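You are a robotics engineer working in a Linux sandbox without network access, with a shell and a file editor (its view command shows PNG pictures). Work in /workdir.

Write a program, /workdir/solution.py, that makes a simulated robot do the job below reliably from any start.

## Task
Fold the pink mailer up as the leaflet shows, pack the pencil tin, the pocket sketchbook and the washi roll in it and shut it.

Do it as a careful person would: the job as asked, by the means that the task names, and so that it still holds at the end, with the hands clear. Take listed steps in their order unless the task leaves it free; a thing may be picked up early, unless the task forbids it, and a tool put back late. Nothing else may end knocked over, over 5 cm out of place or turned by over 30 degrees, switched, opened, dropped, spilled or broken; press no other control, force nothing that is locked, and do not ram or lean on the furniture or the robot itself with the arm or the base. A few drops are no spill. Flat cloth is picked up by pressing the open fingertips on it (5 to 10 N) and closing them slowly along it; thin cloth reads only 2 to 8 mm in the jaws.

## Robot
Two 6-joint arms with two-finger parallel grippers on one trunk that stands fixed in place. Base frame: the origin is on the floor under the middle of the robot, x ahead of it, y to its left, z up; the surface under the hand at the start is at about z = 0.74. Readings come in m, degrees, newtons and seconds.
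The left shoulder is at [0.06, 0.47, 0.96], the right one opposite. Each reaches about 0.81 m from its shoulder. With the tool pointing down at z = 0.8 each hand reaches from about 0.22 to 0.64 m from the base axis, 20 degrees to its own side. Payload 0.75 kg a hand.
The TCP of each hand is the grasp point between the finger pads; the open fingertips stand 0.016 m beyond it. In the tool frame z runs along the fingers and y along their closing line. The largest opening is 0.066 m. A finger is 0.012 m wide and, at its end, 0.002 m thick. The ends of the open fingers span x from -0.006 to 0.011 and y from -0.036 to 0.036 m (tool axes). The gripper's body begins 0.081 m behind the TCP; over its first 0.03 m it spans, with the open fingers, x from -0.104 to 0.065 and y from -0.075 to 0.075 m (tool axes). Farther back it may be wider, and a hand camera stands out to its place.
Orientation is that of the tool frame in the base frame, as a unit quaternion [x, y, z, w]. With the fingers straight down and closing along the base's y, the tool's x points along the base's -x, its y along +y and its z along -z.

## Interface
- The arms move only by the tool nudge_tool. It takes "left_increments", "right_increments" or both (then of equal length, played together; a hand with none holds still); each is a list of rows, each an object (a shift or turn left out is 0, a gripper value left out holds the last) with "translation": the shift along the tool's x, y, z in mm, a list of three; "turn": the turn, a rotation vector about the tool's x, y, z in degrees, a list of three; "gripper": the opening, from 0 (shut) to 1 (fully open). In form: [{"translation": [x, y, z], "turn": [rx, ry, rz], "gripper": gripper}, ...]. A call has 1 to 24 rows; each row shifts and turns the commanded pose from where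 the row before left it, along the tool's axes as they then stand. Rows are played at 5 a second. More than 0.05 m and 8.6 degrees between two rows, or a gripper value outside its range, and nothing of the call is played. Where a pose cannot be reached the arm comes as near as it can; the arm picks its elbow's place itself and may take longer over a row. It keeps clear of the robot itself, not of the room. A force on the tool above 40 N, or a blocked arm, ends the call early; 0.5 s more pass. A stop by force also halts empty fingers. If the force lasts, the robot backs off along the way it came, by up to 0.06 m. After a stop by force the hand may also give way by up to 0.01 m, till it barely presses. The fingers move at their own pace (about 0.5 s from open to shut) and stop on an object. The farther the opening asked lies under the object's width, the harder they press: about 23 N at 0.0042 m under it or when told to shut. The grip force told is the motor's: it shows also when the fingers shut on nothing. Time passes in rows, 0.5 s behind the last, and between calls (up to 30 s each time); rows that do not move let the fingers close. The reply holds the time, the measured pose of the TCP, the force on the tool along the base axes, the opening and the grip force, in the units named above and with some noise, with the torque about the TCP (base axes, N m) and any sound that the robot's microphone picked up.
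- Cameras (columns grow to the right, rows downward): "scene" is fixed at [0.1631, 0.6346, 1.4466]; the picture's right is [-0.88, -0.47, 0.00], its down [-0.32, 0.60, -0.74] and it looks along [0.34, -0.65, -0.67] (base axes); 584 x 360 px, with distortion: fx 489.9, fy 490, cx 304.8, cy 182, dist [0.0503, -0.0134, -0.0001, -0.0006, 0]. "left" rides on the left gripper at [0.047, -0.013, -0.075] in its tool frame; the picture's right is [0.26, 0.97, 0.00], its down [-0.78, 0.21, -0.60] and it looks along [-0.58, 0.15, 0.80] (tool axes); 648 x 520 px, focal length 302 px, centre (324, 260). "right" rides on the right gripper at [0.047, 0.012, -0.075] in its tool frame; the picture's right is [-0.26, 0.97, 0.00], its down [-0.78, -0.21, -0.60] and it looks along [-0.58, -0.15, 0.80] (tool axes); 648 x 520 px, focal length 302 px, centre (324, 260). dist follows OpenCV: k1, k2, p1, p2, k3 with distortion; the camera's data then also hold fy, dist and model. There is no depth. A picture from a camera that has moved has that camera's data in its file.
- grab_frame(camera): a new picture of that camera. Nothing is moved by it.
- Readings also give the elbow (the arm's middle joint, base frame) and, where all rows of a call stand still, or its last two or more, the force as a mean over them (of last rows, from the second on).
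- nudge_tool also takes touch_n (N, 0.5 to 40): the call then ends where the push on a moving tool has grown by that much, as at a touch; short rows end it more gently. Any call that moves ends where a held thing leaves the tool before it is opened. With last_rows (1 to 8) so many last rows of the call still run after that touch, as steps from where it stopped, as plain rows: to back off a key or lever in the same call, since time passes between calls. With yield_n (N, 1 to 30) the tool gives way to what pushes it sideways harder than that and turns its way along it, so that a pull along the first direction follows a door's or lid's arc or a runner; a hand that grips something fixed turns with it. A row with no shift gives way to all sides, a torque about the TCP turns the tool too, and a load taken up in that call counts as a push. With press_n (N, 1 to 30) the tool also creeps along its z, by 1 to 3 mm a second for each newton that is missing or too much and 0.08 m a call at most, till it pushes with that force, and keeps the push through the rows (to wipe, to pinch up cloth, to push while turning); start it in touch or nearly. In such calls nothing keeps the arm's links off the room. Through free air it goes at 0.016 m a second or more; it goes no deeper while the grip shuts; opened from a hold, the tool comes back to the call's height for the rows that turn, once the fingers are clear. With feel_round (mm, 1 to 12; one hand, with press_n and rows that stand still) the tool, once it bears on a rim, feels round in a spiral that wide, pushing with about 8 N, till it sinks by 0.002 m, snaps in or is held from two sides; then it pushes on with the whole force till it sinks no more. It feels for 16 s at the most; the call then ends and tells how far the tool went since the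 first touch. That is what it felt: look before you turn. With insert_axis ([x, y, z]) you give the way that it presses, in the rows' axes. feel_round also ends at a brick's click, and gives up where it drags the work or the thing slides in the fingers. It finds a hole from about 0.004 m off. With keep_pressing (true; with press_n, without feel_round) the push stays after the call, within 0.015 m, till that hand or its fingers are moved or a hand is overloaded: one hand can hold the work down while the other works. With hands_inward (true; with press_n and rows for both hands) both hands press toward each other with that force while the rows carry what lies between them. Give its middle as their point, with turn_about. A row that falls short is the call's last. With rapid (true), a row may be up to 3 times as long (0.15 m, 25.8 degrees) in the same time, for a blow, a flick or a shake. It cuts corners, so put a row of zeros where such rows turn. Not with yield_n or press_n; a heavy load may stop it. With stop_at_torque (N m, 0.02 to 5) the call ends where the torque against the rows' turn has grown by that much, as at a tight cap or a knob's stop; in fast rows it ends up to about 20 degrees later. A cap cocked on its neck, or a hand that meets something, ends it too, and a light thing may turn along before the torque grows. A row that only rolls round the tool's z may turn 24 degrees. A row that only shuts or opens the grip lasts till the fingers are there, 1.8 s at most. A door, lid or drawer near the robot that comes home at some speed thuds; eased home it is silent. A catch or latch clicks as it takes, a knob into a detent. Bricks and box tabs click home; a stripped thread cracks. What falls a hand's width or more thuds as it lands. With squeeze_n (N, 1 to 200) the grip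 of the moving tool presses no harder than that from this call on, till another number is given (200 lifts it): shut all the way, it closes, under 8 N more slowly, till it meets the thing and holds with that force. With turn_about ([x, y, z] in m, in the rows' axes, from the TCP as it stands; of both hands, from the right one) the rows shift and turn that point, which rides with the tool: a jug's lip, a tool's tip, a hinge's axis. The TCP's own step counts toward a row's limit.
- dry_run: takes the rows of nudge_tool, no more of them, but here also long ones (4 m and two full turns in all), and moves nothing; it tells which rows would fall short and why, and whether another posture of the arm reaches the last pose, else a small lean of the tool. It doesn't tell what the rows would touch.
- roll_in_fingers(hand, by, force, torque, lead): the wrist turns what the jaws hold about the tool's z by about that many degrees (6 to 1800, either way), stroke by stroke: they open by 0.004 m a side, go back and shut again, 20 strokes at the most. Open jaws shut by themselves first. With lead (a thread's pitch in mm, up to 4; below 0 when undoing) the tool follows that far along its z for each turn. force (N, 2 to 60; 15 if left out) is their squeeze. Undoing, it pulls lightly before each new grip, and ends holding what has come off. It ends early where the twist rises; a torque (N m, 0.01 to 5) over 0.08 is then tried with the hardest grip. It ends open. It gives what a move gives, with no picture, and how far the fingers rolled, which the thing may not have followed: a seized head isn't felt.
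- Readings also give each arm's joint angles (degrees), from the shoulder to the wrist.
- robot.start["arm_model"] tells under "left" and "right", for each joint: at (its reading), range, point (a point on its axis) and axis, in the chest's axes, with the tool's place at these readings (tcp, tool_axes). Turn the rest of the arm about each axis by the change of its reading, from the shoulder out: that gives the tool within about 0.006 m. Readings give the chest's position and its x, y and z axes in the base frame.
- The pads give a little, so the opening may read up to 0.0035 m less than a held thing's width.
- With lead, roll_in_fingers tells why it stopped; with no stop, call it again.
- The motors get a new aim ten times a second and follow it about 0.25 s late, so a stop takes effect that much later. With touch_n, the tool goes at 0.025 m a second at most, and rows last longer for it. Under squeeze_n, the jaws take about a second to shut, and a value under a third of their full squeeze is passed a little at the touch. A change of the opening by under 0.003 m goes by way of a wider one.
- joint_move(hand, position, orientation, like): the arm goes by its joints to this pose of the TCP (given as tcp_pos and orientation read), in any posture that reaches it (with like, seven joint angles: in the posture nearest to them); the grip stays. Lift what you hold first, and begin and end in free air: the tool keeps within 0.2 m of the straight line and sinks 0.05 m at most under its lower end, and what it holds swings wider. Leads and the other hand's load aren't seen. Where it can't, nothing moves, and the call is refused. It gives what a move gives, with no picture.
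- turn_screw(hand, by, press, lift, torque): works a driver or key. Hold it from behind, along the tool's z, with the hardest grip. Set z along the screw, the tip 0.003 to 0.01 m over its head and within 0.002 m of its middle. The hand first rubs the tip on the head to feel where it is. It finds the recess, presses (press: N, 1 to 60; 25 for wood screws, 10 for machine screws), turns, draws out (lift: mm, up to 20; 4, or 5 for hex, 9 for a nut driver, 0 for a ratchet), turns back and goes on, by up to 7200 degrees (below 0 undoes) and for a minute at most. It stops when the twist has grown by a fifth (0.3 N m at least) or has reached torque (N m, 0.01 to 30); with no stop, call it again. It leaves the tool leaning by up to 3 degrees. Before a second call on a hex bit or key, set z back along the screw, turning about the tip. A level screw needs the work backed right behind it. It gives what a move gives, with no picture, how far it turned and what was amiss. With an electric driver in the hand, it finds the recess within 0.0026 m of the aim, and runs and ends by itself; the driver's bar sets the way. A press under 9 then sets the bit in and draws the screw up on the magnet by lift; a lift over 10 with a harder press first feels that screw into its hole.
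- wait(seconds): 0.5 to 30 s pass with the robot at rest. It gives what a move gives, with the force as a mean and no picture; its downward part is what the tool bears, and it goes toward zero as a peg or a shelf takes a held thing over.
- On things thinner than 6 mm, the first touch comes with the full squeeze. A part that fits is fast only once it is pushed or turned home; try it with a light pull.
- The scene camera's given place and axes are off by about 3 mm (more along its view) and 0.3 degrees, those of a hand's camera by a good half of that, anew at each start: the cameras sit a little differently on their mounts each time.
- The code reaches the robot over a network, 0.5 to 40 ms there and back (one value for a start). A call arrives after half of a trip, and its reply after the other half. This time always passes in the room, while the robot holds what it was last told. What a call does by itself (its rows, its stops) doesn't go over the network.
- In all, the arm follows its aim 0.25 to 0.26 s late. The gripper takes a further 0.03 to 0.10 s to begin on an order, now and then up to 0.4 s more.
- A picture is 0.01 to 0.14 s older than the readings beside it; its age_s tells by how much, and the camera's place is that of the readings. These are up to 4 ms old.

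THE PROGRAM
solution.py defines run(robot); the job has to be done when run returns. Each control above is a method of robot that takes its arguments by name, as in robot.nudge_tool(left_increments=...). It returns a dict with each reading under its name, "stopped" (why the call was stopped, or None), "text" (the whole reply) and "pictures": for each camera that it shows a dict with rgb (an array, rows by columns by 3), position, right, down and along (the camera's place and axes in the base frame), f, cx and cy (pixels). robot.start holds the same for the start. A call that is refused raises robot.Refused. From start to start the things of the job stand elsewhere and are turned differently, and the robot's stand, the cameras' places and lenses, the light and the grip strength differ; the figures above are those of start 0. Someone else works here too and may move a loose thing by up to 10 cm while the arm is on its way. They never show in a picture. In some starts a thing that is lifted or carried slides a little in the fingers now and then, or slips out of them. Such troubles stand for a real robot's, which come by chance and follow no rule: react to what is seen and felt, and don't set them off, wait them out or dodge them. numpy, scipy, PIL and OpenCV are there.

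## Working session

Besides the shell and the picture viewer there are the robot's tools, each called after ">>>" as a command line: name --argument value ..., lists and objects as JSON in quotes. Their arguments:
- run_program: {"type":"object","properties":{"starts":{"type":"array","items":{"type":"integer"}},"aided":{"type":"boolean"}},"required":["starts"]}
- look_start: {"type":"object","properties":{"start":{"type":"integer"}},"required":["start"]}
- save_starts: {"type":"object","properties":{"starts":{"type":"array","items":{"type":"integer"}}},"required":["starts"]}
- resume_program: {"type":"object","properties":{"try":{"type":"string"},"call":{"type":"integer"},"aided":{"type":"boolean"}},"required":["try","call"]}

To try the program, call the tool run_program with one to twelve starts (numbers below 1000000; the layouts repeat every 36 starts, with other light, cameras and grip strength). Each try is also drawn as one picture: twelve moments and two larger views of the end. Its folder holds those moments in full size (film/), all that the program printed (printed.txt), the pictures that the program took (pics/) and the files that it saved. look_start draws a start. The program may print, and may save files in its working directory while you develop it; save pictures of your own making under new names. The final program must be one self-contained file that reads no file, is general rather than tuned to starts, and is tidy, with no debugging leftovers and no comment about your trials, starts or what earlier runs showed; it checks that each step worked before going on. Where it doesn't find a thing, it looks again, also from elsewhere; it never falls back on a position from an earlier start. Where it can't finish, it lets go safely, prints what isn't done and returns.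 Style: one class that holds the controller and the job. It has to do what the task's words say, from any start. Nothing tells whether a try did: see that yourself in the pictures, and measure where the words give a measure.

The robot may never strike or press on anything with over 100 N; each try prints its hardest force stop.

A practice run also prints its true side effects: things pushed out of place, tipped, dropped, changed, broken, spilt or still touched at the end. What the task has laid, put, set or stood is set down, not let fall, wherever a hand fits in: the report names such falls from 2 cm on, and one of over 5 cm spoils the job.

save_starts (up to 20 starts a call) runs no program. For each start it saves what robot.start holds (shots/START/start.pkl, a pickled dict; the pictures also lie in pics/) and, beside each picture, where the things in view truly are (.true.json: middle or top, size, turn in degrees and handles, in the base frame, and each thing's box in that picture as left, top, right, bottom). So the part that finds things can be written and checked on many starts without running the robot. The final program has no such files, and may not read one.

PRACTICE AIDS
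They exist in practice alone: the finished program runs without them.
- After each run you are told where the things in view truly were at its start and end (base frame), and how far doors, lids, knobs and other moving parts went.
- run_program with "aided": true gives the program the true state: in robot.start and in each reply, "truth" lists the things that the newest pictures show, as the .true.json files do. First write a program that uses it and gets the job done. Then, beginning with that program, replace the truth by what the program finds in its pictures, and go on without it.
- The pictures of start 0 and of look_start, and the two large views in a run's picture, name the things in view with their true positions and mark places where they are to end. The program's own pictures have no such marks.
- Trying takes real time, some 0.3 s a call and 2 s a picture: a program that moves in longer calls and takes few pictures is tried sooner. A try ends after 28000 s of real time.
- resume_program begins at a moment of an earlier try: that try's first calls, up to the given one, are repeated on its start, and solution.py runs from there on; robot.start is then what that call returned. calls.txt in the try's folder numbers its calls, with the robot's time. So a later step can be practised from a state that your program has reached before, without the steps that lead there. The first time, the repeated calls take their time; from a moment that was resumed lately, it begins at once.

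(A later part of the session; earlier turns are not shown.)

```bash
cd /workdir; cat src/b_motion.py
```

```text
class Packer:
    """Controller and job."""

    def __init__(self, robot):
        self.robot, self.now = robot, robot.start
        self.offsets = {h: np.zeros(6) for h in HANDS}
        self.mount = {camera: np.eye(4) for camera in CAMERAS}
        self.table_colour = {camera: np.array([5.2, 0, -.09]) for camera in CAMERAS}
        self.box = np.eye(4)
        self.fold = dict.fromkeys(CREASES, 0.)
        self.ahead, self.front, self.rear = X, -np.inf, np.inf
        self.tray, self.places, self.packed, self.latched = None, {}, [], []
        self.holding = self.way_out = self.carrying = None
        self.clicks, self.cut_short = 0, set()
        self.commanded, self.goal, self.force, self.going, self.bias, self.trim, self.learning = ({} for _ in range(7))
        self.gap = dict.fromkeys(HANDS, OPEN)
        self.nips = {name: np.array([6.5 if name == 'right inner wall' else 4, 2.2]) for name in EDGES}  # outer finger: off the edge, dip
        self.take_readings(*HANDS)

    # ------------------------------------------------------------ moving

    def joints(self, hand):
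        return np.delete(np.array(self.now[f'{hand}_joint angles'], float), 2)

    def reading(self, hand):
        return frame(Rotation.from_quat(self.now[f'{hand}_orientation']).as_matrix(), np.array(self.now[f'{hand}_tcp_pos']) * 1000)

    def correction(self, hand, q, offsets):
        return forward(hand, q + offsets) @ inv(forward(hand, q))

    def pose(self, hand):
        """Where the tool truly is."""
        return self.correction(hand, self.joints(hand), self.offsets[hand]) @ self.reading(hand)

    def opening(self, hand):
        return max(0., self.now[f'{hand}_finger_gap'] * 1000)

    def here(self, hand):
        return Way(inv(self.box) @ self.goal[hand], self.gap[hand], self.box[:3, :3].T @ self.force[hand], {})

    def miss(self, hand):
        """From the fingertips' goal to where they are, in the box frame."""
        return self.box[:3, :3].T @ (apply(self.pose(hand), TIP) - apply(self.goal[hand], TIP))

    def take_readings(self, *hands):
        """At the start and after a stop the arms are commanded so that they stay where they are."""
        for hand in hands:
            q = inverse(hand, self.reading(hand))
            self.commanded[hand], self.goal[hand] = forward(hand, q - .87 * sag(hand, q)), self.pose(hand)
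            self.force[hand], self.learning[hand] = np.zeros(3), .5
            self.going[hand], self.bias[hand], self.trim[hand] = np.zeros((3, 6))

    def command(self, hand, T, force):
        """The pose to ask for so that the soft joints bring the tool to T, pushing with that force."""
        q = inverse(hand, T)
        self.going[hand] = np.clip(self.going[hand] + (q - inverse(hand, self.goal[hand])) / .12, -1, 1)
        self.goal[hand], self.force[hand] = T, force
        asked = (q - self.offsets[hand] - sag(hand, q) + self.bias[hand] + self.trim[hand]
                 + DEAD_BAND * self.going[hand] + tip_jacobian(hand, q).T @ force / STIFFNESS)
        return forward(hand, np.clip(asked, LIMITS[0] + .4, LIMITS[1] - .4))

    def recover(self, hand):
        """If a hand in free air is far from its goal, the command was cut short: goes on from where the hand is."""
        lost = norm(self.miss(hand)) > 9 or apart(self.pose(hand), self.goal[hand])[1] > 2.5
        if lost:
            self.say('RECOVER', hand, self.miss(hand), apart(self.pose(hand), self.goal[hand])[1])
            self.goal[hand] = self.pose(hand)
            self.commanded[hand] = self.command(hand, self.goal[hand], np.zeros(3))
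        return lost

    def rows(self, hand, ways, speed):
        """The rows that lead through waypoints, each with the number of the waypoint that it leads to."""
        rows = []
        for number, w in enumerate(ways):
            A, B, gap = self.goal[hand], self.box @ w.pose, self.gap[hand]
            start, end = self.force[hand], self.box[:3, :3] @ w.force
            far, turn = apart(A, B)
            swing = np.abs(inverse(hand, B) - inverse(hand, A)).max()
            n = int(np.ceil(max(far / speed * 5, turn / 7, swing / 10, .01)))
            for t in np.arange(1, n + 1) / n:
                last, asked = self.commanded[hand], self.command(hand, between(A, B, t), start + (end - start) * t)
                cuts = int(max(np.array(apart(last, asked)) / [49, 8.5])) + 1
                step = inv(last) @ between(last, asked, 1 / cuts)
                for _ in range(cuts):
                    shift = self.commanded[hand][:3, :3].T @ (asked[:3, 3] - last[:3, 3]) / cuts
                    self.commanded[hand] = self.commanded[hand] @ frame(step[:3, :3], shift)
                    wanted = gap + (w.gap - gap) * t
                    if abs(wanted - self.gap[hand]) > 3.1 or t == 1 and w.gap in (0, OPEN):
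                        self.gap[hand] = wanted
                    rows.append(({'translation': shift.tolist(), 'turn': rotvec(step[:3, :3]).tolist(),
                                  'gripper': float(np.clip(self.gap[hand] / OPEN, 0, 1))}, number))
        return rows

    def move(self, hand, ways, speed=120., rest=0, **options):
        """Plays waypoints, and then so many rows that stand still."""
        rows = self.rows(hand, ways, speed) + [({}, len(ways) - 1)] * rest
        for first in range(0, len(rows), 24):
            self.now = self.robot.nudge_tool(**{f'{hand}_increments': [row for row, _ in rows[first:first + 24]]}, **options)
            self.clicks += 'heard: click' in self.now['text']
            if self.now['stopped']:
                self.take_readings(*HANDS)
                row = re.search(r'row (\d+).*left the tool', self.now['stopped'])
                if self.carrying or not row:
                    raise Halt(self.now['stopped'])
                return self.move(hand, ways[rows[min(first + int(row[1]), len(rows)) - 1][1]:], speed, rest, **options)
            if 'out of reach' in self.now['text']:
                self.cut_short.add(hand)
                raise Halt(f'the {hand} arm fell short')

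    def remedy(self, hand, miss):
        """The small turns of the first three joints that take the fingertips back by miss."""
        J = np.radians(tip_jacobian(hand, inverse(hand, self.goal[hand]))) * (np.arange(6) < 3)
        return np.linalg.solve(J.T @ J + np.eye(6), J.T @ self.box[:3, :3] @ -miss)

    def settle(self, hand, within=1.2, tries=3, weights=(1, 1, 1)):
        """Takes out the error that the joints' friction leaves."""
        for _ in range(tries):
            miss = self.miss(hand) * weights
            if norm(miss) < within:
                return
            turns = self.remedy(hand, miss)
            turns *= np.abs(turns) > .06
            self.trim[hand] = np.clip(self.trim[hand] + .7 * turns, -.7, .7)
            self.going[hand] = np.where(turns, np.sign(turns), self.going[hand])
            self.move(hand, [self.here(hand)])

    # ------------------------------------------------------------ planning

    def reach(self, hand, poses, gap):
        """How far each of a stack of poses keeps from the joints' limits, the robot itself, the leaflet and the table."""
        q = inverse(hand, self.box @ poses)
        room = np.minimum(q - LIMITS[0], LIMITS[1] - q).min(1)
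        able = room > -25
        points = apply(self.box @ poses[able], thinned(hand_points(np.eye(4), gap), 12))
        room[able] = np.min([room[able], (points[..., ::2] - PLATFORM).max(2).min(1) - 14, self.from_leaflet(points).min(1),
                             norm(points[..., :2] - SHOULDER[hand][:2], axis=2).min(1) - 110,
                             hand_points(poses[able], gap, BODY)[..., 2].min(1) - 8], 0)
        return room

    def from_leaflet(self, points):
        height = points[..., 2] - TABLE
        return np.maximum(self.rear + .3 * height - points @ self.ahead, height - 275)

    def things(self):
        """Points of the tray and of what lies outside the box, in the box frame."""
        places = [self.tray] + [place for name, place in self.places.items() if name not in (*self.packed, self.carrying)]
        return apply(inv(self.box), np.concatenate([np.zeros((0, 3))] + [outline_points(place) for place in places if place]))

    def arm_points(self, hand, w):
        """Points of the hand and of its forearm, with a margin."""
        elbow, wrist = apply(inv(self.box), chain(hand, inverse(hand, self.box @ w.pose))[1][2:4])
        return np.r_[hand_points(w.pose, w.gap), widened(np.linspace(wrist, elbow, 12), 38)]

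    def obstacles(self):
        return np.r_[card_shell(self.fold), self.things()]

    def clearance(self, hand, ways, touched=(), floor=-np.inf):
        """The least room along a stroke; the fingers may meet the panels that they work on."""
        ways = [w for w, last in zip(ways, [None] + ways) if not last or apart(w.pose, last.pose)[0] > 2]
        poses, gap = np.array([w.pose for w in ways]), max(w.gap for w in ways)
        room = self.reach(hand, poses, gap).min()
        if room <= floor or np.abs(np.diff(inverse(hand, self.box @ poses), axis=0)).max(initial=0) > 100:
            return -np.inf
        room = min(room, hand_distance(poses, gap, self.things()).min())
        if self.holding == OTHER[hand] and room > floor:
            room = min(room, hand_distance(poses, gap, self.arm_points(self.holding, self.here(self.holding))).min() - 4)
        for w in ways[::-1]:
            if room > floor:
                fold = {**self.fold, **w.fold}
                room = min(room, hand_distance(w.pose, w.gap, card_points(fold), BODY) - 5,
                           hand_distance(w.pose, w.gap, card_points(fold, tuple(touched)), FINGERS) + 2)
        return room

    def ranked(self, hand, strokes, touched=(), enough=10.):
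        """Strokes with their room, the roomiest first; among those with enough, the earlier one."""
        rated, floor = [], -8.
        for stroke in strokes:
            room = min(enough, self.clearance(hand, stroke, touched, floor))
            if room > floor:
                rated.append((room, stroke))
                floor = max(floor, room - 6)
        return sorted(rated, key=lambda pair: -pair[0])

    def roomiest(self, hand, strokes, touched):
        rated = self.ranked(hand, strokes, touched)
        if not rated:
            raise Halt(f'the {touched[0]} is out of reach')
        self.say('room', hand, touched[0], rated[0][0])
        return rated[0][1]

    def holds(self, hand, spots):
        """Poses for pressing on the card with shut fingers, the liked ones first, and the room that each has by itself."""
        turns = [aim(pointing(90 + 90 * SIDE[hand] + turn, tilt), spin(Z, roll) @ X) for tilt, turn, roll in itertools.product(
            (24, 32, 16, 40, 8, 48), (0, 15, -15, 30, -30, 50, -50, 75, -75), range(0, 360, 30))]
        poses = np.array([way(np.array([*spot, CARD][:3]) + Z * sole(R), R).pose for spot in spots for R in turns])
        room = 3 * (LIMITS[1, 1] - 3 - inverse(hand, self.box @ poses)[:, 1])
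        for moved in poses, poses @ frame(p=-70 * Z):
            room[room > -8] = np.minimum(room[room > -8], self.reach(hand, moved[room > -8], 0))
        return poses[room > -8], room[room > -8]

    def best_hold(self, poses, room, cloud, enough=10.):
        """The first of these poses with enough room from the cloud, else the roomiest."""
        room, level = np.minimum(room, enough), apply(poses, TIP[None])[:, 0, 2].min(initial=99) + 8
        cloud, shell = [points[points[:, 2] > level] for points in (cloud, card_shell(self.fold))]
        for cell in 40, 16:
            room[room > -8] = np.minimum(room[room > -8], hand_distance(poses[room > -8], 0, thinned(cloud, cell)))
        best, fine = (-8., None), thinned(cloud, 5)
        for i in np.argsort(-room, kind='stable'):
            if room[i] <= best[0]:
                break
            w = Way(poses[i], 0., np.zeros(3), {})
            approach = np.array([drawn_back(w, far).pose for far in (15, 30, 45, 60, 75)])
            free = min(room[i], hand_distance(w.pose, 0, fine), hand_distance(approach, 0, shell).min())
            best = max(best, (free, w), key=lambda pair: pair[0])
        return best

    def route(self, hand, contacts, others, avoid):
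        """The roomiest smooth run of poses in which shut fingertips stand on the card, one for each (panel, point, fold)."""
        runs, costs, last = np.zeros((1, 0, 4, 4)), np.zeros(1), None
        for i, (name, point, fold) in enumerate(contacts):
            fold = {**self.fold, **fold}
            T = panel_poses(fold)[name]
            poses = against(name, T, point, 16)
            room = np.minimum(self.reach(hand, poses, 0), 3 * (apply(poses, SKIN[::30])[..., 2].min(1) - 2))
            if i < len(contacts) * .6:
                room = np.minimum(room, self.reach(hand, frame(p=-8 * (i == 0) * T[:3, 2]) @ poses @ frame(p=-35 * Z), 0) + 2)
            for cloud, parts, margin in ((others, slice(None), 0), (card_points(fold), BODY, 5), (card_points(fold, (name,)), FINGERS, -2)):
                poses, room = poses[room > -6], room[room > -6]
                room = np.minimum(room, hand_distance(poses, 0, cloud, parts) - margin)
            if not len(poses):
                raise Halt(f'the {name} is out of reach')
            q = inverse(hand, self.box @ poses)
            steps = costs + (((q[:, None] - (q[:, None] if last is None else last)) / [10, 10, 10, 25, 15, 25]) ** 2).sum(2)
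            runs = np.concatenate([runs[steps.argmin(1)], poses[:, None]], 1)
            costs, last = steps.min(1) + 8 * np.exp(-room / 4) - 2 * poses[:, :3, 2] @ T[:3, 2], q
            costs += np.maximum(0, 8 - hand_distance(poses, 0, avoid)) * (1 if i < len(contacts) * .6 else .2)
        return runs[costs.argmin()]

    def plan(self, hand, strokes, spots, touched=()):
        """The best pair of a stroke for one hand and a hold for the other; without spots, that one stays as it is."""
        if not spots:
            return self.roomiest(hand, strokes, touched), None
        self.let_go()
        best, holds = (-8., None, None), self.holds(OTHER[hand], spots)
        for room, stroke in self.ranked(hand, strokes, touched, 5.)[:12]:
            if room <= best[0] + 1:
                break
            swept = thinned(np.concatenate([self.arm_points(hand, w) for w in stroke]), 12)
            cloud = np.concatenate([widened(swept, 8), self.obstacles()] + [card_points({**self.fold, **w.fold}) for w in stroke])
            free, hold = self.best_hold(*holds, cloud, room)
            if free > best[0]:
                best = free, stroke, hold
        if best[1] is None:
            raise Halt('no room for the hands')
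        self.say('plan', hand, round(best[0], 1), 'hold', apply(best[2].pose, TIP), best[2].pose[:3, 2] * 100)
        return best[1:]

    def parked(self, hand):
        return Way(inv(self.box) @ frame(aim(-Z, Y), [330, -330 * SIDE[hand], 1020]), self.gap[hand], np.zeros(3), {})

    def travel(self, hand, to):
        """Goes by the joints to a waypoint in free air, round the card and the other hand."""
        def leg(a, b):
            qa, qb = inverse(hand, self.box @ a.pose), inverse(hand, self.box @ b.pose)
            n = int(max(np.abs(qb - qa).max() / 9.5, *(np.array(apart(a.pose, b.pose)) / [32, 6.6]))) + 1
            return [Way(inv(self.box) @ forward(hand, qa + (qb - qa) * t), a.gap + (b.gap - a.gap) * t, np.zeros(3), {})
                    for t in np.arange(1, n + 1) / n]

        def room(path):
            poses, gap = np.array([w.pose for w in path]), max(w.gap for w in path)
            return min(self.reach(hand, poses, gap).min() + 12, hand_distance(poses, gap, cloud).min(), hand_points(poses, gap)[..., 2].min() - 10)

        if hand in self.cut_short:
            self.cut_short.remove(hand)
            self.recover(hand)
        start = self.here(hand)
        cloud = np.r_[self.obstacles(), self.arm_points(OTHER[hand], self.here(OTHER[hand]))]
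        if self.carrying:
            cloud = thinned(widened(cloud, 22), 9)
        outward = unit(self.box[:3, :3].T @ (SHOULDER[hand] - self.box[:3, 3]) * [1, 1, 0])
        lifts = [[]] + [[Z * up + outward * out] for up, out in ((60, 10), (120, 40), (60, 90), (170, 90))]
        needed = min(14, room([start, to]) - 1)
        best = -np.inf, None
        for via, a, b in sorted(itertools.product(([], [self.parked(hand)]), lifts, lifts),
                                key=lambda r: 250 * len(r[0]) + sum(map(norm, r[1] + r[2]))):
            stops = [start] + [shifted(start, s) for s in a] + via + [shifted(to, s) for s in b] + [to]
            path = sum(map(leg, stops[:-1], stops[1:]), [])
            best = max(best, (room(path), path), key=lambda pair: pair[0])
            if best[0] >= needed:
                break
        self.say('travel', hand, round(best[0]), round(needed), len(best[1]))
        self.trim[hand] = np.zeros(6)
        self.move(hand, best[1], 200, rest=1)
        if self.recover(hand):
            self.move(hand, [to], rest=1)
        self.bias[hand] += self.learning[hand] * self.remedy(hand, np.clip(self.miss(hand), -7, 7))
        self.learning[hand] = max(.15, self.learning[hand] * .7)

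    def make_way(self, hand, ways):
        """Parks the other hand if it is free and in the way of these waypoints."""
        other = OTHER[hand]
        swept = np.concatenate([self.arm_points(hand, w) for w in ways])
        if other != self.holding and hand_distance(self.here(other).pose, self.gap[other], swept) < 39:
            self.travel(other, self.parked(other))

    def back_off(self):
        """Lets go of the card and takes both hands away from it."""
        self.carrying = None
        self.let_go()
        for hand in HANDS:
            w = self.here(hand)
            if hand_distance(w.pose, w.gap, self.obstacles()) < 12 or apply(w.pose, TIP)[2] < 40:
                w = shifted(w, 0)._replace(gap=min(OPEN, self.opening(hand) + 14))
                self.move(hand, [w], rest=2, squeeze_n=200)
                self.move(hand, [drawn_back(w, 70)], 50)

    # ------------------------------------------------------------ holding the card down

    def bear_down(self, hand, w, force, limit=33.):
        """Presses with that force, or less where the joints' friction would take the reading over the limit; gives the force."""
        self.move(hand, [shifted(w, 0), w._replace(force=-8 * Z)], 30, rest=1)
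        force = min(force, 8 + limit - norm(self.now[f'{hand}_force']))
        self.move(hand, [w._replace(force=-force * Z)])
        return force

    def hold(self, hand, w, force=14.):
        self.travel(hand, drawn_back(w, 75))
        self.move(hand, [drawn_back(w, 10)])
        self.settle(hand, 2.5, 2, (1, 1, 0))
        self.bear_down(hand, w, force)
        self.holding = hand

    def let_go(self):
        hand, ways = self.holding, self.way_out
        self.holding = self.way_out = None
        if ways:
            self.move(hand, ways[:1], 50, rest=2)
            self.move(hand, ways[1:], 70)
        elif hand:
            self.goal[hand] = self.pose(hand)
            w = self.here(hand)
            self.move(hand, [shifted(w, Z * 2), shifted(w, Z * 10)], 30)
            self.move(hand, [drawn_back(w, 75)])
```

```bash
cd /workdir; cat f o r; cat dev/harness.py; ./o 120_start7 | awk '$1>=330 && $1<=500' | cut -c1-260
```

```text
#!/bin/bash
# f run : short log
/workdir/o $1 | grep -v "MARK\|place \[\|carried\|slide " | sed 's/ err .* TILT/ TILT/; s/ err .*//; s/LOOK [0-9/]* //' | cut -c1-140
#!/bin/bash
# o run [from to] : log without routine lines; with a range everything
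d=$(ls -d /workdir/runs/${1}* | head -1)
if [ -n "$2" ]; then awk -v a=$2 -v b=$3 '$1>=a && $1<=b' $d/out.txt; else grep -v -E '^[0-9]+ (\.|travel|tool|room|measure|nip|closed|plan|hold|find) ' $d/out.txt; fi | sed 's/array//g; s/np.float64//g; s/  */ /g; s/\[ /[/g; s/ cpu[0-9]*//'
#!/bin/bash
# r run call [code] : solution.py that resumes there
cat > /workdir/solution.py <<F
import sys; sys.path.insert(0,'/workdir/dev')
from harness import *
def job(s):
    ${3:-s.go(8)}
run=dev(('$1',$2)${4:+,$4})(job)
F
import sys, pickle, traceback, time, os, glob
sys.path.insert(0, '/workdir/dev')
PARTS = sorted(f for f in os.listdir('/workdir/src') if f.endswith('.py'))
SOURCE = '\n'.join(open('/workdir/src/' + f).read() for f in PARTS)
open(f'/tmp/joined{os.getpid()}.py', 'w').write(SOURCE); os.replace(f'/tmp/joined{os.getpid()}.py', '/tmp/joined.py')
exec(compile(SOURCE, '/tmp/joined.py', 'exec'))
cv2.setNumThreads(1)
np.set_printoptions(precision=1, suppress=True, linewidth=200)
def ab(k): return ''.join(w[0] for w in k.split()).upper()
def mm(T): T = T.copy(); T[:3, 3] *= 1000; return T

class Counting:
    def __init__(s, robot, dev): s.r, s.dev, s.start, s.Refused = robot, dev, robot.start, getattr(robot, 'Refused', Exception)
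    def __getattr__(s, k):
        def call(**a):
            o = getattr(s.r, k)(**a); d = s.dev; d.n += 1
            for l in o.get('text', '').split('\n'):
                if k != 'grab_frame' and (':' not in l[:22] and 'joints allow' not in l and 'stopped' not in l or 'sound' in l or 'heard' in l): d.say('NOTE', l[:160])
            if o.get('stopped'): d.say('STOP', o['stopped'][11:85])
            if k != 'grab_frame':
                d.now = o
                for h in HANDS:
                    if h + '_increments' in a: d.say('.', h[0], len(a[h + '_increments']), 'F', np.array(o[h + '_force']), 'ask', d.force[h], 'tip', apply(inv(d.box) @ d.pose(h), TIP), 'miss', d.miss(h), 'gap', d.opening(h), 'bias', d.bias[h][:3])
            else:
                t = {t['name'].replace('pink mailer ', ''): t for t in o.get('truth', [])}
                d.truth = t if a['camera'] == 'scene' else {**d.truth, **t}
                pic = dict(o['pictures'][a['camera']]); pic['rgb'] = cv2.imencode('.png', pic['rgb'])[1]
                pickle.dump(dict(n=d.n, cam=a['camera'], pic=pic, truth=t, state=d.state(),
                                 now={k: v for k, v in d.now.items() if k not in ('pictures', 'truth', 'text')}), d.log); d.log.flush()
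            return o
        return call

def true_state(truth, fold):
    fold = {**fold, **{k: t['now'] for k, t in truth.items() if k in CREASES}}
    m = truth.get('pink mailer')
    if not m: return fold, None
    A, B, yaw = [[0, 0]], [np.array(m['centre'][:2]) * 1000], m['yaw']
    for k, t in truth.items():
        if k in CREASES and PANELS[k].parent == 'base':
            A.append(PANELS[k].hinge[:2]); B.append(np.array(t['pivot'][:2]) * 1000)
    A, B = np.array(A), np.array(B); a, b = A - A.mean(0), B - B.mean(0)
    if len(A) > 3: yaw += np.clip(wrap(np.degrees(np.arctan2((a[:, 0] * b[:, 1] - a[:, 1] * b[:, 0]).sum(), (a * b).sum())) - yaw), -.5, .5)
    return fold, planar(*(B.mean(0) - spin(Z, yaw)[:2, :2] @ A.mean(0)), yaw)

class Dev(Packer):
    def __init__(s, robot, resume=None):
        s.n, s.log, s.f, s.t0, s.truth, s.stage, s.O = 0, open('log.pkls', 'wb'), open('out.txt', 'w', buffering=1), time.time(), {}, 0, np.eye(4)
        super().__init__(Counting(robot, s))
        if resume: s.__dict__.update(pickle.load(open(glob.glob(f'/workdir/runs/{resume[0]}*')[0] + f'/state{resume[1]}.pkl', 'rb')))
    def raw_shot(s, camera, picture=None):
        return develop(camera, picture, s.joints(camera) if camera in HANDS else None, s.table_colour[camera]) if picture else super().raw_shot(camera)
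    def state(s): return {k: v for k, v in s.__dict__.items() if k not in ('robot', 'now', 'log', 'f', 't0', 'truth', 'seen')}
    watch = ('braced', 'rolled', 'seated', 'released', 'wing pressed', 'lid held', 'bent', 'lowered', 'on lid', 'shut')
    def say(s, *a):
        if a[0] in s.watch and 'truth' in s.robot.start and (a[0] != 'press' or a[2] in (6, 16, 26)): a += (s.angles(a[0]),)
        s.tell(*a)
    def angles(s, what):
        s.peek(); keys = 'FW BW LOW LWT LIW LFE LBE' if not s.latched else 'FW BW ROW RWT RIW RFE RBE' if len(s.latched) < 2 else 'FW BW L TF LLW RLW'
        return ' '.join(f'{ab(k)}={t["now"]:.0f}' for k, t in s.truth.items() if k in CREASES and ab(k) in keys.split())
    def tell(s, *a): print(s.n, *[round(float(x), 1) if isinstance(x, float) else str(x)[:40] if isinstance(x, Halt) and 'stopped' in str(x) else x for x in a], file=s.f)
    def mark(s, name=''):
        pickle.dump(s.state(), open(f'state{s.n}.pkl', 'wb')); s.say('MARK', name or '', f'{time.time() - s.t0:.0f}s cpu{time.process_time():.0f} rss{__import__("resource").getrusage(0).ru_maxrss >> 10}')
    def peek(s, *cams):
        s.truth = {}
        for c in cams or ['scene']: s.robot.grab_frame(camera=c)
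        fold, box = true_state(s.truth, s.fold)
        D = inv(s.box) @ s.O @ box if box is not None else np.eye(4)
        return ' '.join(f'{ab(k)}={v:.0f}' for k, v in fold.items() if abs(v - s.fold[k]) > 1.4) + f' | {D[0, 3]:.0f} {D[1, 3]:.0f} {heading(D[:, 0]):.1f} t{s.truth.get("pink mailer", {}).get("tilt")}'
    def survey(s, shots):
        super().survey(shots)
        _, box = true_state({t['name'].replace('pink mailer ', ''): t for t in s.robot.start.get('truth', [])}, s.fold)
        if box is not None: s.O = s.box @ inv(box); s.say('frame', s.box[:2, 3] - box[:2, 3], heading(s.O[:, 0]))
        s.say('survey', heading(s.ahead), s.front, s.rear, s.tray.pose[:2, 3], heading(s.tray.pose[:, 0]))
    def checked(s, fit, moved):
        fold, box = true_state(s.truth, fit.fold)
        a, n = sum(fit.found.values()); D = inv(s.box) @ fit.box
        text = ' '.join(f'{ab(k)}={v:.0f}' + (f'(!{fold[k]:.0f})' if abs(v - fold[k]) > 3 else '') for k, v in fit.fold.items()
                        if k in moved or abs(v - s.fold[k]) > 3 or abs(v - fold[k]) > 3)
        if box is not None:
            E = inv(s.O @ box) @ fit.box; text += f' err {E[0, 3]:.1f} {E[1, 3]:.1f} {heading(E[:, 0]):.1f}' + (f' TILT {s.truth["pink mailer"]["tilt"]}' if s.truth['pink mailer']['tilt'] > 1 else '')
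        s.say('LOOK', f'{a:.0f}/{n:.0f} ({fit.box[0, 3]:.0f},{fit.box[1, 3]:.0f},{heading(fit.box[:, 0]):.0f}) d({D[0, 3]:.0f},{D[1, 3]:.0f},{heading(D[:, 0]):.0f})', text)
    def go(s, last=8):
        for s.stage, (name, step) in list(enumerate(s.steps()))[s.stage:last]:
            s.mark('STAGE ' + name); s.persist(step)
        s.stage += 1; s.say('FINISHED'); s.withdraw()

def dev(resume=None, cls=None):
    def deco(f):
        def run(robot):
            d = (cls or Dev)(robot, resume)
            try: f(d)
            except Halt as e: d.say('HALT', e)
            except Exception: d.say('\n'.join(l[:150] for l in traceback.format_exc().split('\n') if '^^' not in l)[-700:])
            d.mark('end')
        return run
    return deco

def read_log(run):
    f, out = open(sorted(glob.glob(f'/workdir/runs/{run}*'.replace('/*', '')))[0] + '/log.pkls', 'rb'), []
    try:
        while True: out.append(pickle.load(f))
    except (EOFError, pickle.UnpicklingError): return out
def picture(e): return dict(e['pic'], rgb=cv2.imdecode(e['pic']['rgb'], 1))

class Stepping(Dev):
    cams = ('scene',)
    def press_through(s, hand, ways, hold, force, back):
        s.work(hand, ways, hold, force)
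        for w in ways[2:]:
            s.move(hand, [w], 70); s.fold.update(w.fold)
            s.say('W', {ab(k): round(v) for k, v in w.fold.items()}, round(w.gap), round(s.opening(hand)), s.miss(hand), s.peek(*[hand if c == 'hand' else c for c in s.cams]))

class Steps(Dev):
    step = False
    def move(s, hand, ways, *a, **k):
        if not s.step: return super().move(hand, ways, *a, **k)
        for i, w in enumerate(ways):
            super().move(hand, [w], *a, **(k if i == len(ways) - 1 else {x: v for x, v in k.items() if x != 'rest'}))
            s.tell('W', hand[0], *[round(v) for v in w.fold.values()][:3], 'gap', round(w.gap), s.opening(hand), 'tip', apply(w.pose, TIP), s.miss(hand), s.angles(''))
    def travel(s, *a):
        st, s.step = s.step, False; super().travel(*a); s.step = st
332 rolled 33.0 [-2.3 2.4 -0.3] LIW=79 LOW=90 LWT=79 LFE=90 LBE=89 FW=91 BW=82
335 released 8.8 [0. 1.9 -0.5] LIW=111 LOW=90 LWT=69 LFE=90 LBE=90 FW=91 BW=82
335 seat 4.8 [-80. 8. 32.] [0. 64.3 -76.6] [-76. 36. 68.5] [-51.2 -13.7 -84.8] [-85.9 8.2 50.5]
341 seated gap 12.5 12.7 1.3 LIW=112 LOW=90 LWT=63 LFE=89 LBE=90 FW=80 BW=80
343 seated gap 8 8.3 10.6 LIW=116 LOW=90 LWT=64 LFE=90 LBE=90 FW=80 BW=80
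353 seated 0 26 29.4 [-0.9 -1. 1.8] LIW=114 LOW=90 LWT=65 LFE=90 LBE=90 BW=80 FW=80
355 seated gap 12.5 12.7 0.7 LIW=108 LOW=90 LWT=68 LFE=90 LBE=90 BW=80 FW=80
357 seated gap 0 8.4 30.9 LIW=112 LOW=90 LWT=68 LFE=90 LBE=90 BW=81 FW=81
359 seated gap 12.5 12.4 0.6 LIW=106 LWT=70 LOW=90 LFE=90 LBE=90 BW=81 FW=81
362 seated gap 0 8.3 16.8 LIW=111 LOW=90 LWT=69 LFE=90 LBE=90 BW=81 FW=81
364 seated gap 12.5 12.7 1.2 LIW=108 LWT=66 LOW=90 LFE=89 LBE=89 BW=80 FW=80
366 seated gap 8 8.1 27.5 LIW=114 LWT=66 LOW=90 LFE=90 LBE=90 BW=80 FW=80
373 seated -2.5 26 28.6 [2.1 -1.7 -2.3] LIW=113 LWT=66 LOW=90 LFE=90 LBE=90 BW=80 FW=80
375 seated gap 12.5 12.2 0.1 LIW=104 LWT=75 LOW=90 LFE=90 LBE=90 BW=81 FW=81
377 seated gap 0 8.3 30.8 LIW=105 LWT=75 LOW=90 LFE=90 LBE=90 BW=81 FW=81
379 seated gap 12.5 13.3 3.6 LIW=109 LWT=63 LOW=90 LFE=89 LBE=89 BW=79 FW=79
382 seated gap 0 8.0 18.4 LIW=117 LWT=63 LOW=90 LFE=90 LBE=90 BW=79 FW=79
384 seated gap 12.5 12.9 1.7 LIW=115 LWT=58 LOW=90 LFE=90 LBE=90 BW=79 FW=79
385 STOP row 3 (left hand): the held thing left the tool; the commanded pose is now
387 seated gap 8 9.2 5.2 LIW=119 LWT=60 LOW=90 LFE=90 LBE=90 BW=79 FW=79
393 seated 2.5 21 30.0 [-0.4 0.8 3.2] LIW=118 LOW=90 LWT=61 LFE=90 LBE=90 BW=79 FW=79
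395 seated gap 12.5 12.1 0.7 LIW=114 LOW=90 LWT=63 LFE=90 LBE=90 BW=80 FW=80
397 seated gap 0 8.2 30.6 LIW=116 LOW=90 LWT=63 LFE=90 LBE=90 BW=80 FW=80
399 seated gap 12.5 11.9 0.4 LIW=112 LOW=90 LWT=64 LFE=90 LBE=90 BW=80 FW=80
402 seated gap 0 8.4 18.0 LIW=116 LOW=90 LWT=64 LFE=90 LBE=90 BW=80 FW=80
404 seated gap 12.5 12.6 0.4 LIW=113 LOW=90 LWT=62 LFE=90 LBE=90 BW=80 FW=80
406 seated gap 8 8.2 10.5 LIW=117 LOW=90 LWT=63 LFE=90 LBE=90 BW=80 FW=80
412 seated -1 21 28.9 [0.5 0.2 0.6] LIW=116 LOW=90 LWT=64 LFE=90 LBE=90 BW=80 FW=80
414 seated gap 12.5 12.5 0.6 LIW=111 LOW=90 LWT=66 LFE=90 LBE=90 BW=80 FW=80
416 seated gap 0 8.1 30.8 LIW=113 LOW=90 LWT=67 LFE=90 LBE=90 BW=80 FW=80
418 seated gap 12.5 12.4 0.3 LIW=110 LOW=90 LWT=68 LFE=90 LBE=90 BW=81 FW=81
421 seated gap 0 8.6 17.4 LIW=114 LOW=90 LWT=66 LFE=90 LBE=90 BW=80 FW=80
423 seated gap 12.5 12.9 0.8 LIW=111 LOW=90 LWT=64 LFE=89 LBE=89 BW=80 FW=80
425 seated gap 8 8.7 10.1 LIW=115 LOW=90 LWT=65 LFE=90 LBE=90 BW=80 FW=80
431 seated 1 21 29.2 [-0.2 1. 1.6] LIW=114 LOW=90 LWT=66 LFE=90 LBE=90 BW=80 FW=80
433 seated gap 12.5 12.6 0.5 LIW=110 LOW=90 LWT=68 LFE=90 LBE=90 BW=81 FW=80
435 seated gap 0 8.0 30.6 LIW=112 LOW=90 LWT=68 LFE=90 LBE=90 BW=81 FW=81
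437 seated gap 12.5 12.3 0.2 LIW=108 LOW=90 LWT=70 LFE=90 LBE=90 BW=81 FW=81
440 seated gap 0 8.3 17.1 LIW=112 LOW=90 LWT=68 LFE=90 LBE=90 BW=81 FW=81
442 seated gap 12.5 12.7 1.0 LIW=110 LOW=90 LWT=65 LFE=89 LBE=89 BW=80 FW=80
444 seated gap 8 8.1 27.7 LIW=115 LOW=90 LWT=65 LFE=90 LBE=90 BW=80 FW=80
449 seated 4.5 16 28.4 [-0.2 0.7 3. ] LIW=114 LOW=90 LWT=66 LFE=90 LBE=90 BW=80 FW=80
451 seated gap 12.5 12.2 0.4 LIW=109 LOW=90 LWT=68 LFE=90 LBE=90 BW=81 FW=81
453 seated gap 0 8.1 30.8 LIW=112 LOW=90 LWT=68 LFE=90 LBE=90 BW=81 FW=81
455 seated gap 12.5 12.2 0.3 LIW=108 LOW=90 LWT=70 LFE=90 LBE=90 BW=81 FW=81
458 seated gap 0 8.6 16.4 LIW=113 LOW=90 LWT=67 LFE=90 LBE=90 BW=81 FW=81
460 seated gap 12.5 13.0 0.9 LIW=111 LOW=90 LWT=65 LFE=89 LBE=89 BW=80 FW=80
462 seated gap 8 8.9 10.5 LIW=114 LOW=90 LWT=65 LFE=90 LBE=90 BW=80 FW=80
466 seated -4.5 6 2.7 [5.2 -4.4 -12.6] LIW=114 LOW=90 LWT=65 LFE=90 LBE=90 BW=80 FW=80
469 seated gap 0 8.9 9.6 LIW=114 LOW=90 LWT=65 LFE=90 LBE=90 BW=80 FW=80
471 seated gap 12.5 12.4 0.6 LIW=113 LOW=90 LWT=62 LFE=90 LBE=90 BW=80 FW=80
473 seated gap 8 8.1 11.4 LIW=116 LOW=90 LWT=64 LFE=90 LBE=90 BW=80 FW=80
483 LOOK 112/934 (307,-29,-81) d(-27,-36,8) FW=83(!67) BW=93 L=-70 LFE=90(!86) LBE=91(!83) LOW=104(!51) LWT=14(!42) LIW=56(!70) RFE=86 RBE=90 RLW=8(!17) RIW=36(!19) err 5.6 7.9 34.2 TILT 33
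483 LOOK 98/946 (346,-91,-15) d(36,2,74) FW=78(!67) L=-44 LFE=90(!86) LBE=90(!83) LOW=93(!51) LWT=14(!42) LIW=107(!70) RBE=94(!88) RLW=12(!17) RIW=18 err 45.6 69.8 100.5 TILT 33
488 LOOK 86/835 (321,-129,0) d(-6,-29,17) FW=95(!67) L=-67(!-46) LFE=90(!86) LBE=90(!83) LOW=89(!51) LWT=90(!42) LIW=61(!70) RBE=97(!88) RIW=24(!19) err 91.2 61.5 115.0 TILT 33
488 LOOK 91/809 (320,-120,5) d(-10,-21,22) FW=99(!67) BW=86 L=-73(!-46) LFE=91(!86) LBE=90(!83) LOW=103(!51) LWT=16(!42) LIW=59(!70) RFE=93(!89) RBE=93(!88) RIW=24(!19) err 83.6 57.1 120.3 TILT 33
493 LOOK 105/796 (320,-128,6) d(-1,-1,-0) FW=112(!67) BW=60(!66) L=-58(!-46) TF=17(!0) LFE=90(!86) LBE=80 LLW=-4 LOW=39 LWT=18 LIW=81 RFE=94(!89) RBE=50(!88) RLW=8(!17) ROW=16(!0) RWT=-8(!1) RIW=16 err 90.0 63.7 121.8 TILT 33
493 LOOK 105/796 (320,-128,6) d(-1,-1,-0) FW=112(!67) BW=60(!66) L=-58(!-46) TF=17(!0) LFE=90(!86) LBE=80 LLW=-4 LOW=39 LWT=18 LIW=81 RFE=94(!89) RBE=50(!88) RLW=8(!17) ROW=16(!0) RWT=-8(!1) RIW=16 err 90.0 63.7 121.8 TILT 33
498 LOOK 138/1084 (352,-127,8) d(29,-4,1) FW=102(!67) BW=100 L=-86(!-46) TF=13(!0) LFE=90(!86) LBE=69 LOW=76 LWT=46 LIW=61(!70) RFE=140(!89) RBE=10(!88) RLW=-28(!17) ROW=-39(!0) RWT=49(!1) RIW=42(!19) err 76.1 88.6 122.4 TILT 33
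498 LOOK 121/863 (321,-135,7) d(-2,-9,0) FW=112(!67) BW=90 L=-65(!-46) TF=-19(!0) LFE=90(!86) LBE=75 LLW=37 LOW=38 LWT=35 LIW=74(!70) RFE=86 RBE=3(!88) RLW=-18(!17) ROW=17(!0) RWT=-28(!1) RIW=8(!19) err 96.6 64.6 122.0 TILT 33
498 AGAIN the mailer is not seen as it should be
```

```bash
cd /workdir; cat src/b_sight.py
```

```text
    # ------------------------------------------------------------ seeing

    def raw_shot(self, camera):
        picture = self.robot.grab_frame(camera=camera)['pictures'][camera]
        return develop(camera, picture, self.joints(camera) if camera in HANDS else None, self.table_colour[camera])

    def calibrated(self, shot):
        arm = self.correction(shot.camera, shot.joints, self.offsets[shot.camera]) if shot.camera in HANDS else np.eye(4)
        return shot._replace(pose=arm @ shot.pose @ self.mount[shot.camera])

    def shot(self, camera):
        return self.calibrated(self.raw_shot(camera))

    def viewpoints(self, hand, targets, azimuths, tilts, distances):
        """Free poses, in the order given, in which the hand's camera sees a target beyond the fingers, and their joint angles."""
        eye = self.eye[hand]
        ray = aim(eye[:3, :3] @ [0, -.42, 1], Y)
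        poses = []
        for target, tilt, distance, azimuth, roll in itertools.product(targets, tilts, distances, azimuths, range(0, 360, 45)):
            R = aim(pointing(azimuth, tilt), spin(Z, roll) @ Y) @ ray.T
            poses.append(frame(R, target - pointing(azimuth, tilt) * distance - R @ eye[:3, 3]))
        poses = np.array(poses)
        poses = poses[self.reach(hand, poses, OPEN) > 7]
        return poses, inverse(hand, self.box @ poses)

    def view(self, hand, target, azimuths, tilts, distances):
        """Takes the hand's camera to where it sees a point of the box frame."""
        poses, q = self.viewpoints(hand, [target], azimuths, tilts, distances)
        cloud = thinned(self.obstacles(), 14)
        if self.holding:
            cloud = np.r_[cloud, self.arm_points(self.holding, self.here(self.holding))]
        effort = np.abs(q - self.joints(hand)).max(1) + np.abs(q[:, 5]) / 3 + np.arange(len(q))
        for pose in poses[effort.argsort()]:
            if hand_distance(pose, OPEN, cloud) > 22:
                w = Way(pose, OPEN, np.zeros(3), {})
                self.make_way(hand, [w])
                return self.travel(hand, w)
        self.travel(hand, self.parked(hand))

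    def find_mailer(self):
        for aside in None, 0, -120:
            if aside is not None:
                for hand in HANDS:
                    self.travel(hand, shifted(self.parked(hand), Y * aside * -SIDE[hand]))
            shots = list(map(self.raw_shot, CAMERAS))
            self.eye = {shot.camera: inv(self.reading(shot.camera)) @ shot.pose for shot in shots[1:]}
            share, box = find_blank(shots)
            if share > .7:
                self.box = box
                self.rear = apply(box, EDGE_POINT)[:, 0].max()
                return
        raise Halt('the flat mailer was not found')

    def measure(self, camera):
        """A picture of the flat blank, and the camera's true pose from it if the blank's edges fit."""
        shot, still = self.raw_shot(camera), np.full(len(CREASES), 1e-3)
        seen, _ = fit_outline([shot], self.box, self.fold, np.r_[5, 25, 25, still * 0])
        fit = fit_edges([shot._replace(pose=self.box @ inv(seen) @ shot.pose)], self.box, self.fold,
                        np.r_[still[:3], still, [4] * 3, [25] * 3], (24, 16, 10, 6, 4, 3, 3)[3 * (camera == 'scene'):])
        agree, in_view = sum(fit.found.values())
        self.say('measure', camera, agree, in_view)
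        if agree < max(70, .7 * in_view):
            return []
        around = sample(shot.colour, project(fit.shots[0], apply(self.box, EDGE_POINT + EDGE_OUT * 30))[None])[0]
        around = around[norm(around * [.2, 1, 1], axis=1) < .16]
        table = np.median(around, 0) * .7 if len(around) > 20 else np.zeros(3)
        self.table_colour[camera] += table
        spread = inv(fit.information[-6:, -6:]) + np.diag([.03] * 3 + [.2] * 3) ** 2
        return [(shot._replace(colour=shot.colour - table), fit.shots[0].pose, np.linalg.cholesky(inv(spread)).T)]

    def calibrate(self):
        """Looks at the flat blank from several postures and finds the errors of the joints' readings and of the cameras' places."""
        views = []
        for hand in HANDS:
            self.travel(OTHER[hand], self.parked(OTHER[hand]))
            targets = [np.array([x, y, 0]) for x, y in ((0, 40), (-70, 0), (70, 0), (0, 130))]
            poses, q = self.viewpoints(hand, targets, range(0, 360, 40), (15, 32), (250, 300))
            scaled, good = q / [25, 25, 30, 50, 25, 120], 0
            novelty = 2 - norm(scaled - np.median(scaled, 0), axis=1)
            for number in range(8):
                best = novelty.argmax()
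                novelty = np.minimum(novelty if number else np.inf, norm(scaled - scaled[best], axis=1))
                self.travel(hand, Way(poses[best], OPEN, np.zeros(3), {}))
                views += self.measure(hand)
                if sum(shot.camera == hand for shot, *_ in views) == 4:
                    break
            else:
                raise Halt(f'the {hand} camera does not see the mailer')
            self.travel(hand, self.parked(hand))
        views += self.measure('scene')
        start = self.box
        spreads = np.r_[[1.2, .3, .3, 2, 2, 2] * 2, .3, .3, .3, 3, 3, 5, [.17, .17, .17, 1.5, 1.5, 2] * 2, 5, 30, 30]

        def misfit(x):
            values = x * spreads
            self.offsets = dict(zip(HANDS, values[:12].reshape(2, 6)))
            self.mount = {camera: nudged(np.eye(4), step) for camera, step in zip(CAMERAS, values[12:30].reshape(3, 6))}
            self.box = nudged(start, np.r_[0, 0, values[30:], 0])
            poses = [start @ inv(self.box) @ self.calibrated(shot).pose for shot, *_ in views]
            return np.concatenate([x] + [weight @ np.r_[rotvec(seen[:3, :3] @ T[:3, :3].T), seen[:3, 3] - T[:3, 3]]
                                         for T, (_, seen, weight) in zip(poses, views)])

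        before = dict(self.offsets)
        chi = misfit(least_squares(misfit, np.zeros(len(spreads)), loss='soft_l1', f_scale=3, ftol=1e-4).x)
        self.say('calibrated', (chi ** 2).sum(), len(chi), *self.offsets.values())
        for hand in HANDS:
            self.goal[hand] = forward(hand, inverse(hand, self.goal[hand]) + self.offsets[hand] - before[hand])
        return [self.calibrated(shot) for shot, *_ in views]

    def survey(self, shots):
        """Finds the table's edge, the things and their tray; the leaflet stands somewhere behind the blank."""
        self.ahead, self.front = find_table_edge(shots, self.box[:3, 3])
        self.rear = (apply(self.box, EDGE_POINT) @ self.ahead).max() + 10
        for name in THINGS:
            shots.append(self.find(name, shots))
        self.tray = find_tray(shots[-3:], np.array([place.pose[:2, 3] for place in self.places.values()]))

    def floor(self, point):
        """The height of what a thing at this point lies on."""
        if beyond(Place(self.box, (150, 100)), point) < 0:
            return TABLE + CARD
        return TABLE + TRAY_FLOOR * (not self.tray or beyond(self.tray, point) < 8)

    def find(self, name, shots=(), hand='left'):
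        """Finds a thing from straight above; it is sought where other pictures show its colour, then all over the table."""
        hints = sorted((find_thing(shot, name, self.floor) for shot in [*shots, self.shot('scene')]), key=lambda pair: pair[0])
        places = [self.places.get(name), hints[0][0] < 25 and hints[0][1], self.tray or next(iter(self.places.values()), None)]
        points, tried = [place.pose[:3, 3] for place in places if place], []
        points += [np.array([x, y, TABLE]) for y in (250, 60, -130, 420) for x in (450, 280, 620)]
        while points:
            point = points.pop(0)
            before = sum(norm((point - other)[:2]) < 45 for other in tried)
            if before < 3:
                tried.append(point)
                self.view(hand, apply(inv(self.box), point), np.arange(0, 360, 90) + 45 + 30 * before, (6, 18, 30), (230, 280, 190))
                shot = self.shot(hand)
                misfit, place = find_thing(shot, name, self.floor)
                self.say('find', name, misfit, place and place.pose[:3, 3], place and place.size)
                if misfit < 10 + 3 * before and norm(place.pose[:2, 3] - point[:2]) < 45:
                    self.places[name] = place
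                    return shot
                if misfit < 40:
                    points.insert(0, place.pose[:3, 3])
        raise Halt(f'the {name} was not found')

    def look(self, *moved):
        """Measures where the mailer is and how far its creases are folded; the moved ones may be far off."""
        fixed = [f'{side} {part}' for side in self.latched for part in SIDE_WALL]
        for azimuths, doubt in ((25, 0, 50), 0), ((-20, 60, -45), 0), ((25, 0, 50), 8), ((60, -20, -45), 24):
            creases = np.array([.3 if name in fixed else doubt + (16 if name in moved else 1.5 if abs(self.fold[name]) < 3 else 4) for name in CREASES])
            for hand in HANDS:
                if hand != self.holding:
                    self.view(hand, np.array([0, 25, 40]), [90 + SIDE[hand] * (90 - a) for a in azimuths], (35, 44, 53, 25), (310, 360, 420))
            shots = list(map(self.shot, CAMERAS))
            play = [[.05] * 3 + [.3] * 3 if camera == 'scene' else [.4] * 3 + [2] * 3 if camera == self.holding else [.15] * 3 + [.7] * 3
                    for camera in CAMERAS]
            spreads = np.r_[3, 8, 8, creases, np.ravel(play)]
            for far in False, True:
                box, fold = fit_outline(shots, self.box, self.fold, np.r_[4, 10, 10, creases * (creases > 3)], far)
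                fit = fit_edges(shots, box, fold, spreads, (8, 6, 4, 3, 3))
                for name in moved:
                    if fit.found[name] @ [1, -.7] < 0:
                        others = [fit_edges(shots, fit.box, {**fit.fold, name: a}, spreads, (8, 5, 3, 3)) for a in range(0, 110, 15)]
                        fit = max([fit] + others, key=lambda fit: sum(fit.found.values()) @ [1, -.5])
                agree, in_view = sum(fit.found.values())
                self.checked(fit, moved)
                if agree > max(100, .6 * in_view):
                    self.box, self.fold = fit.box, fit.fold
                    return
            self.box = box
        raise Halt('the mailer is not seen as it should be')
```

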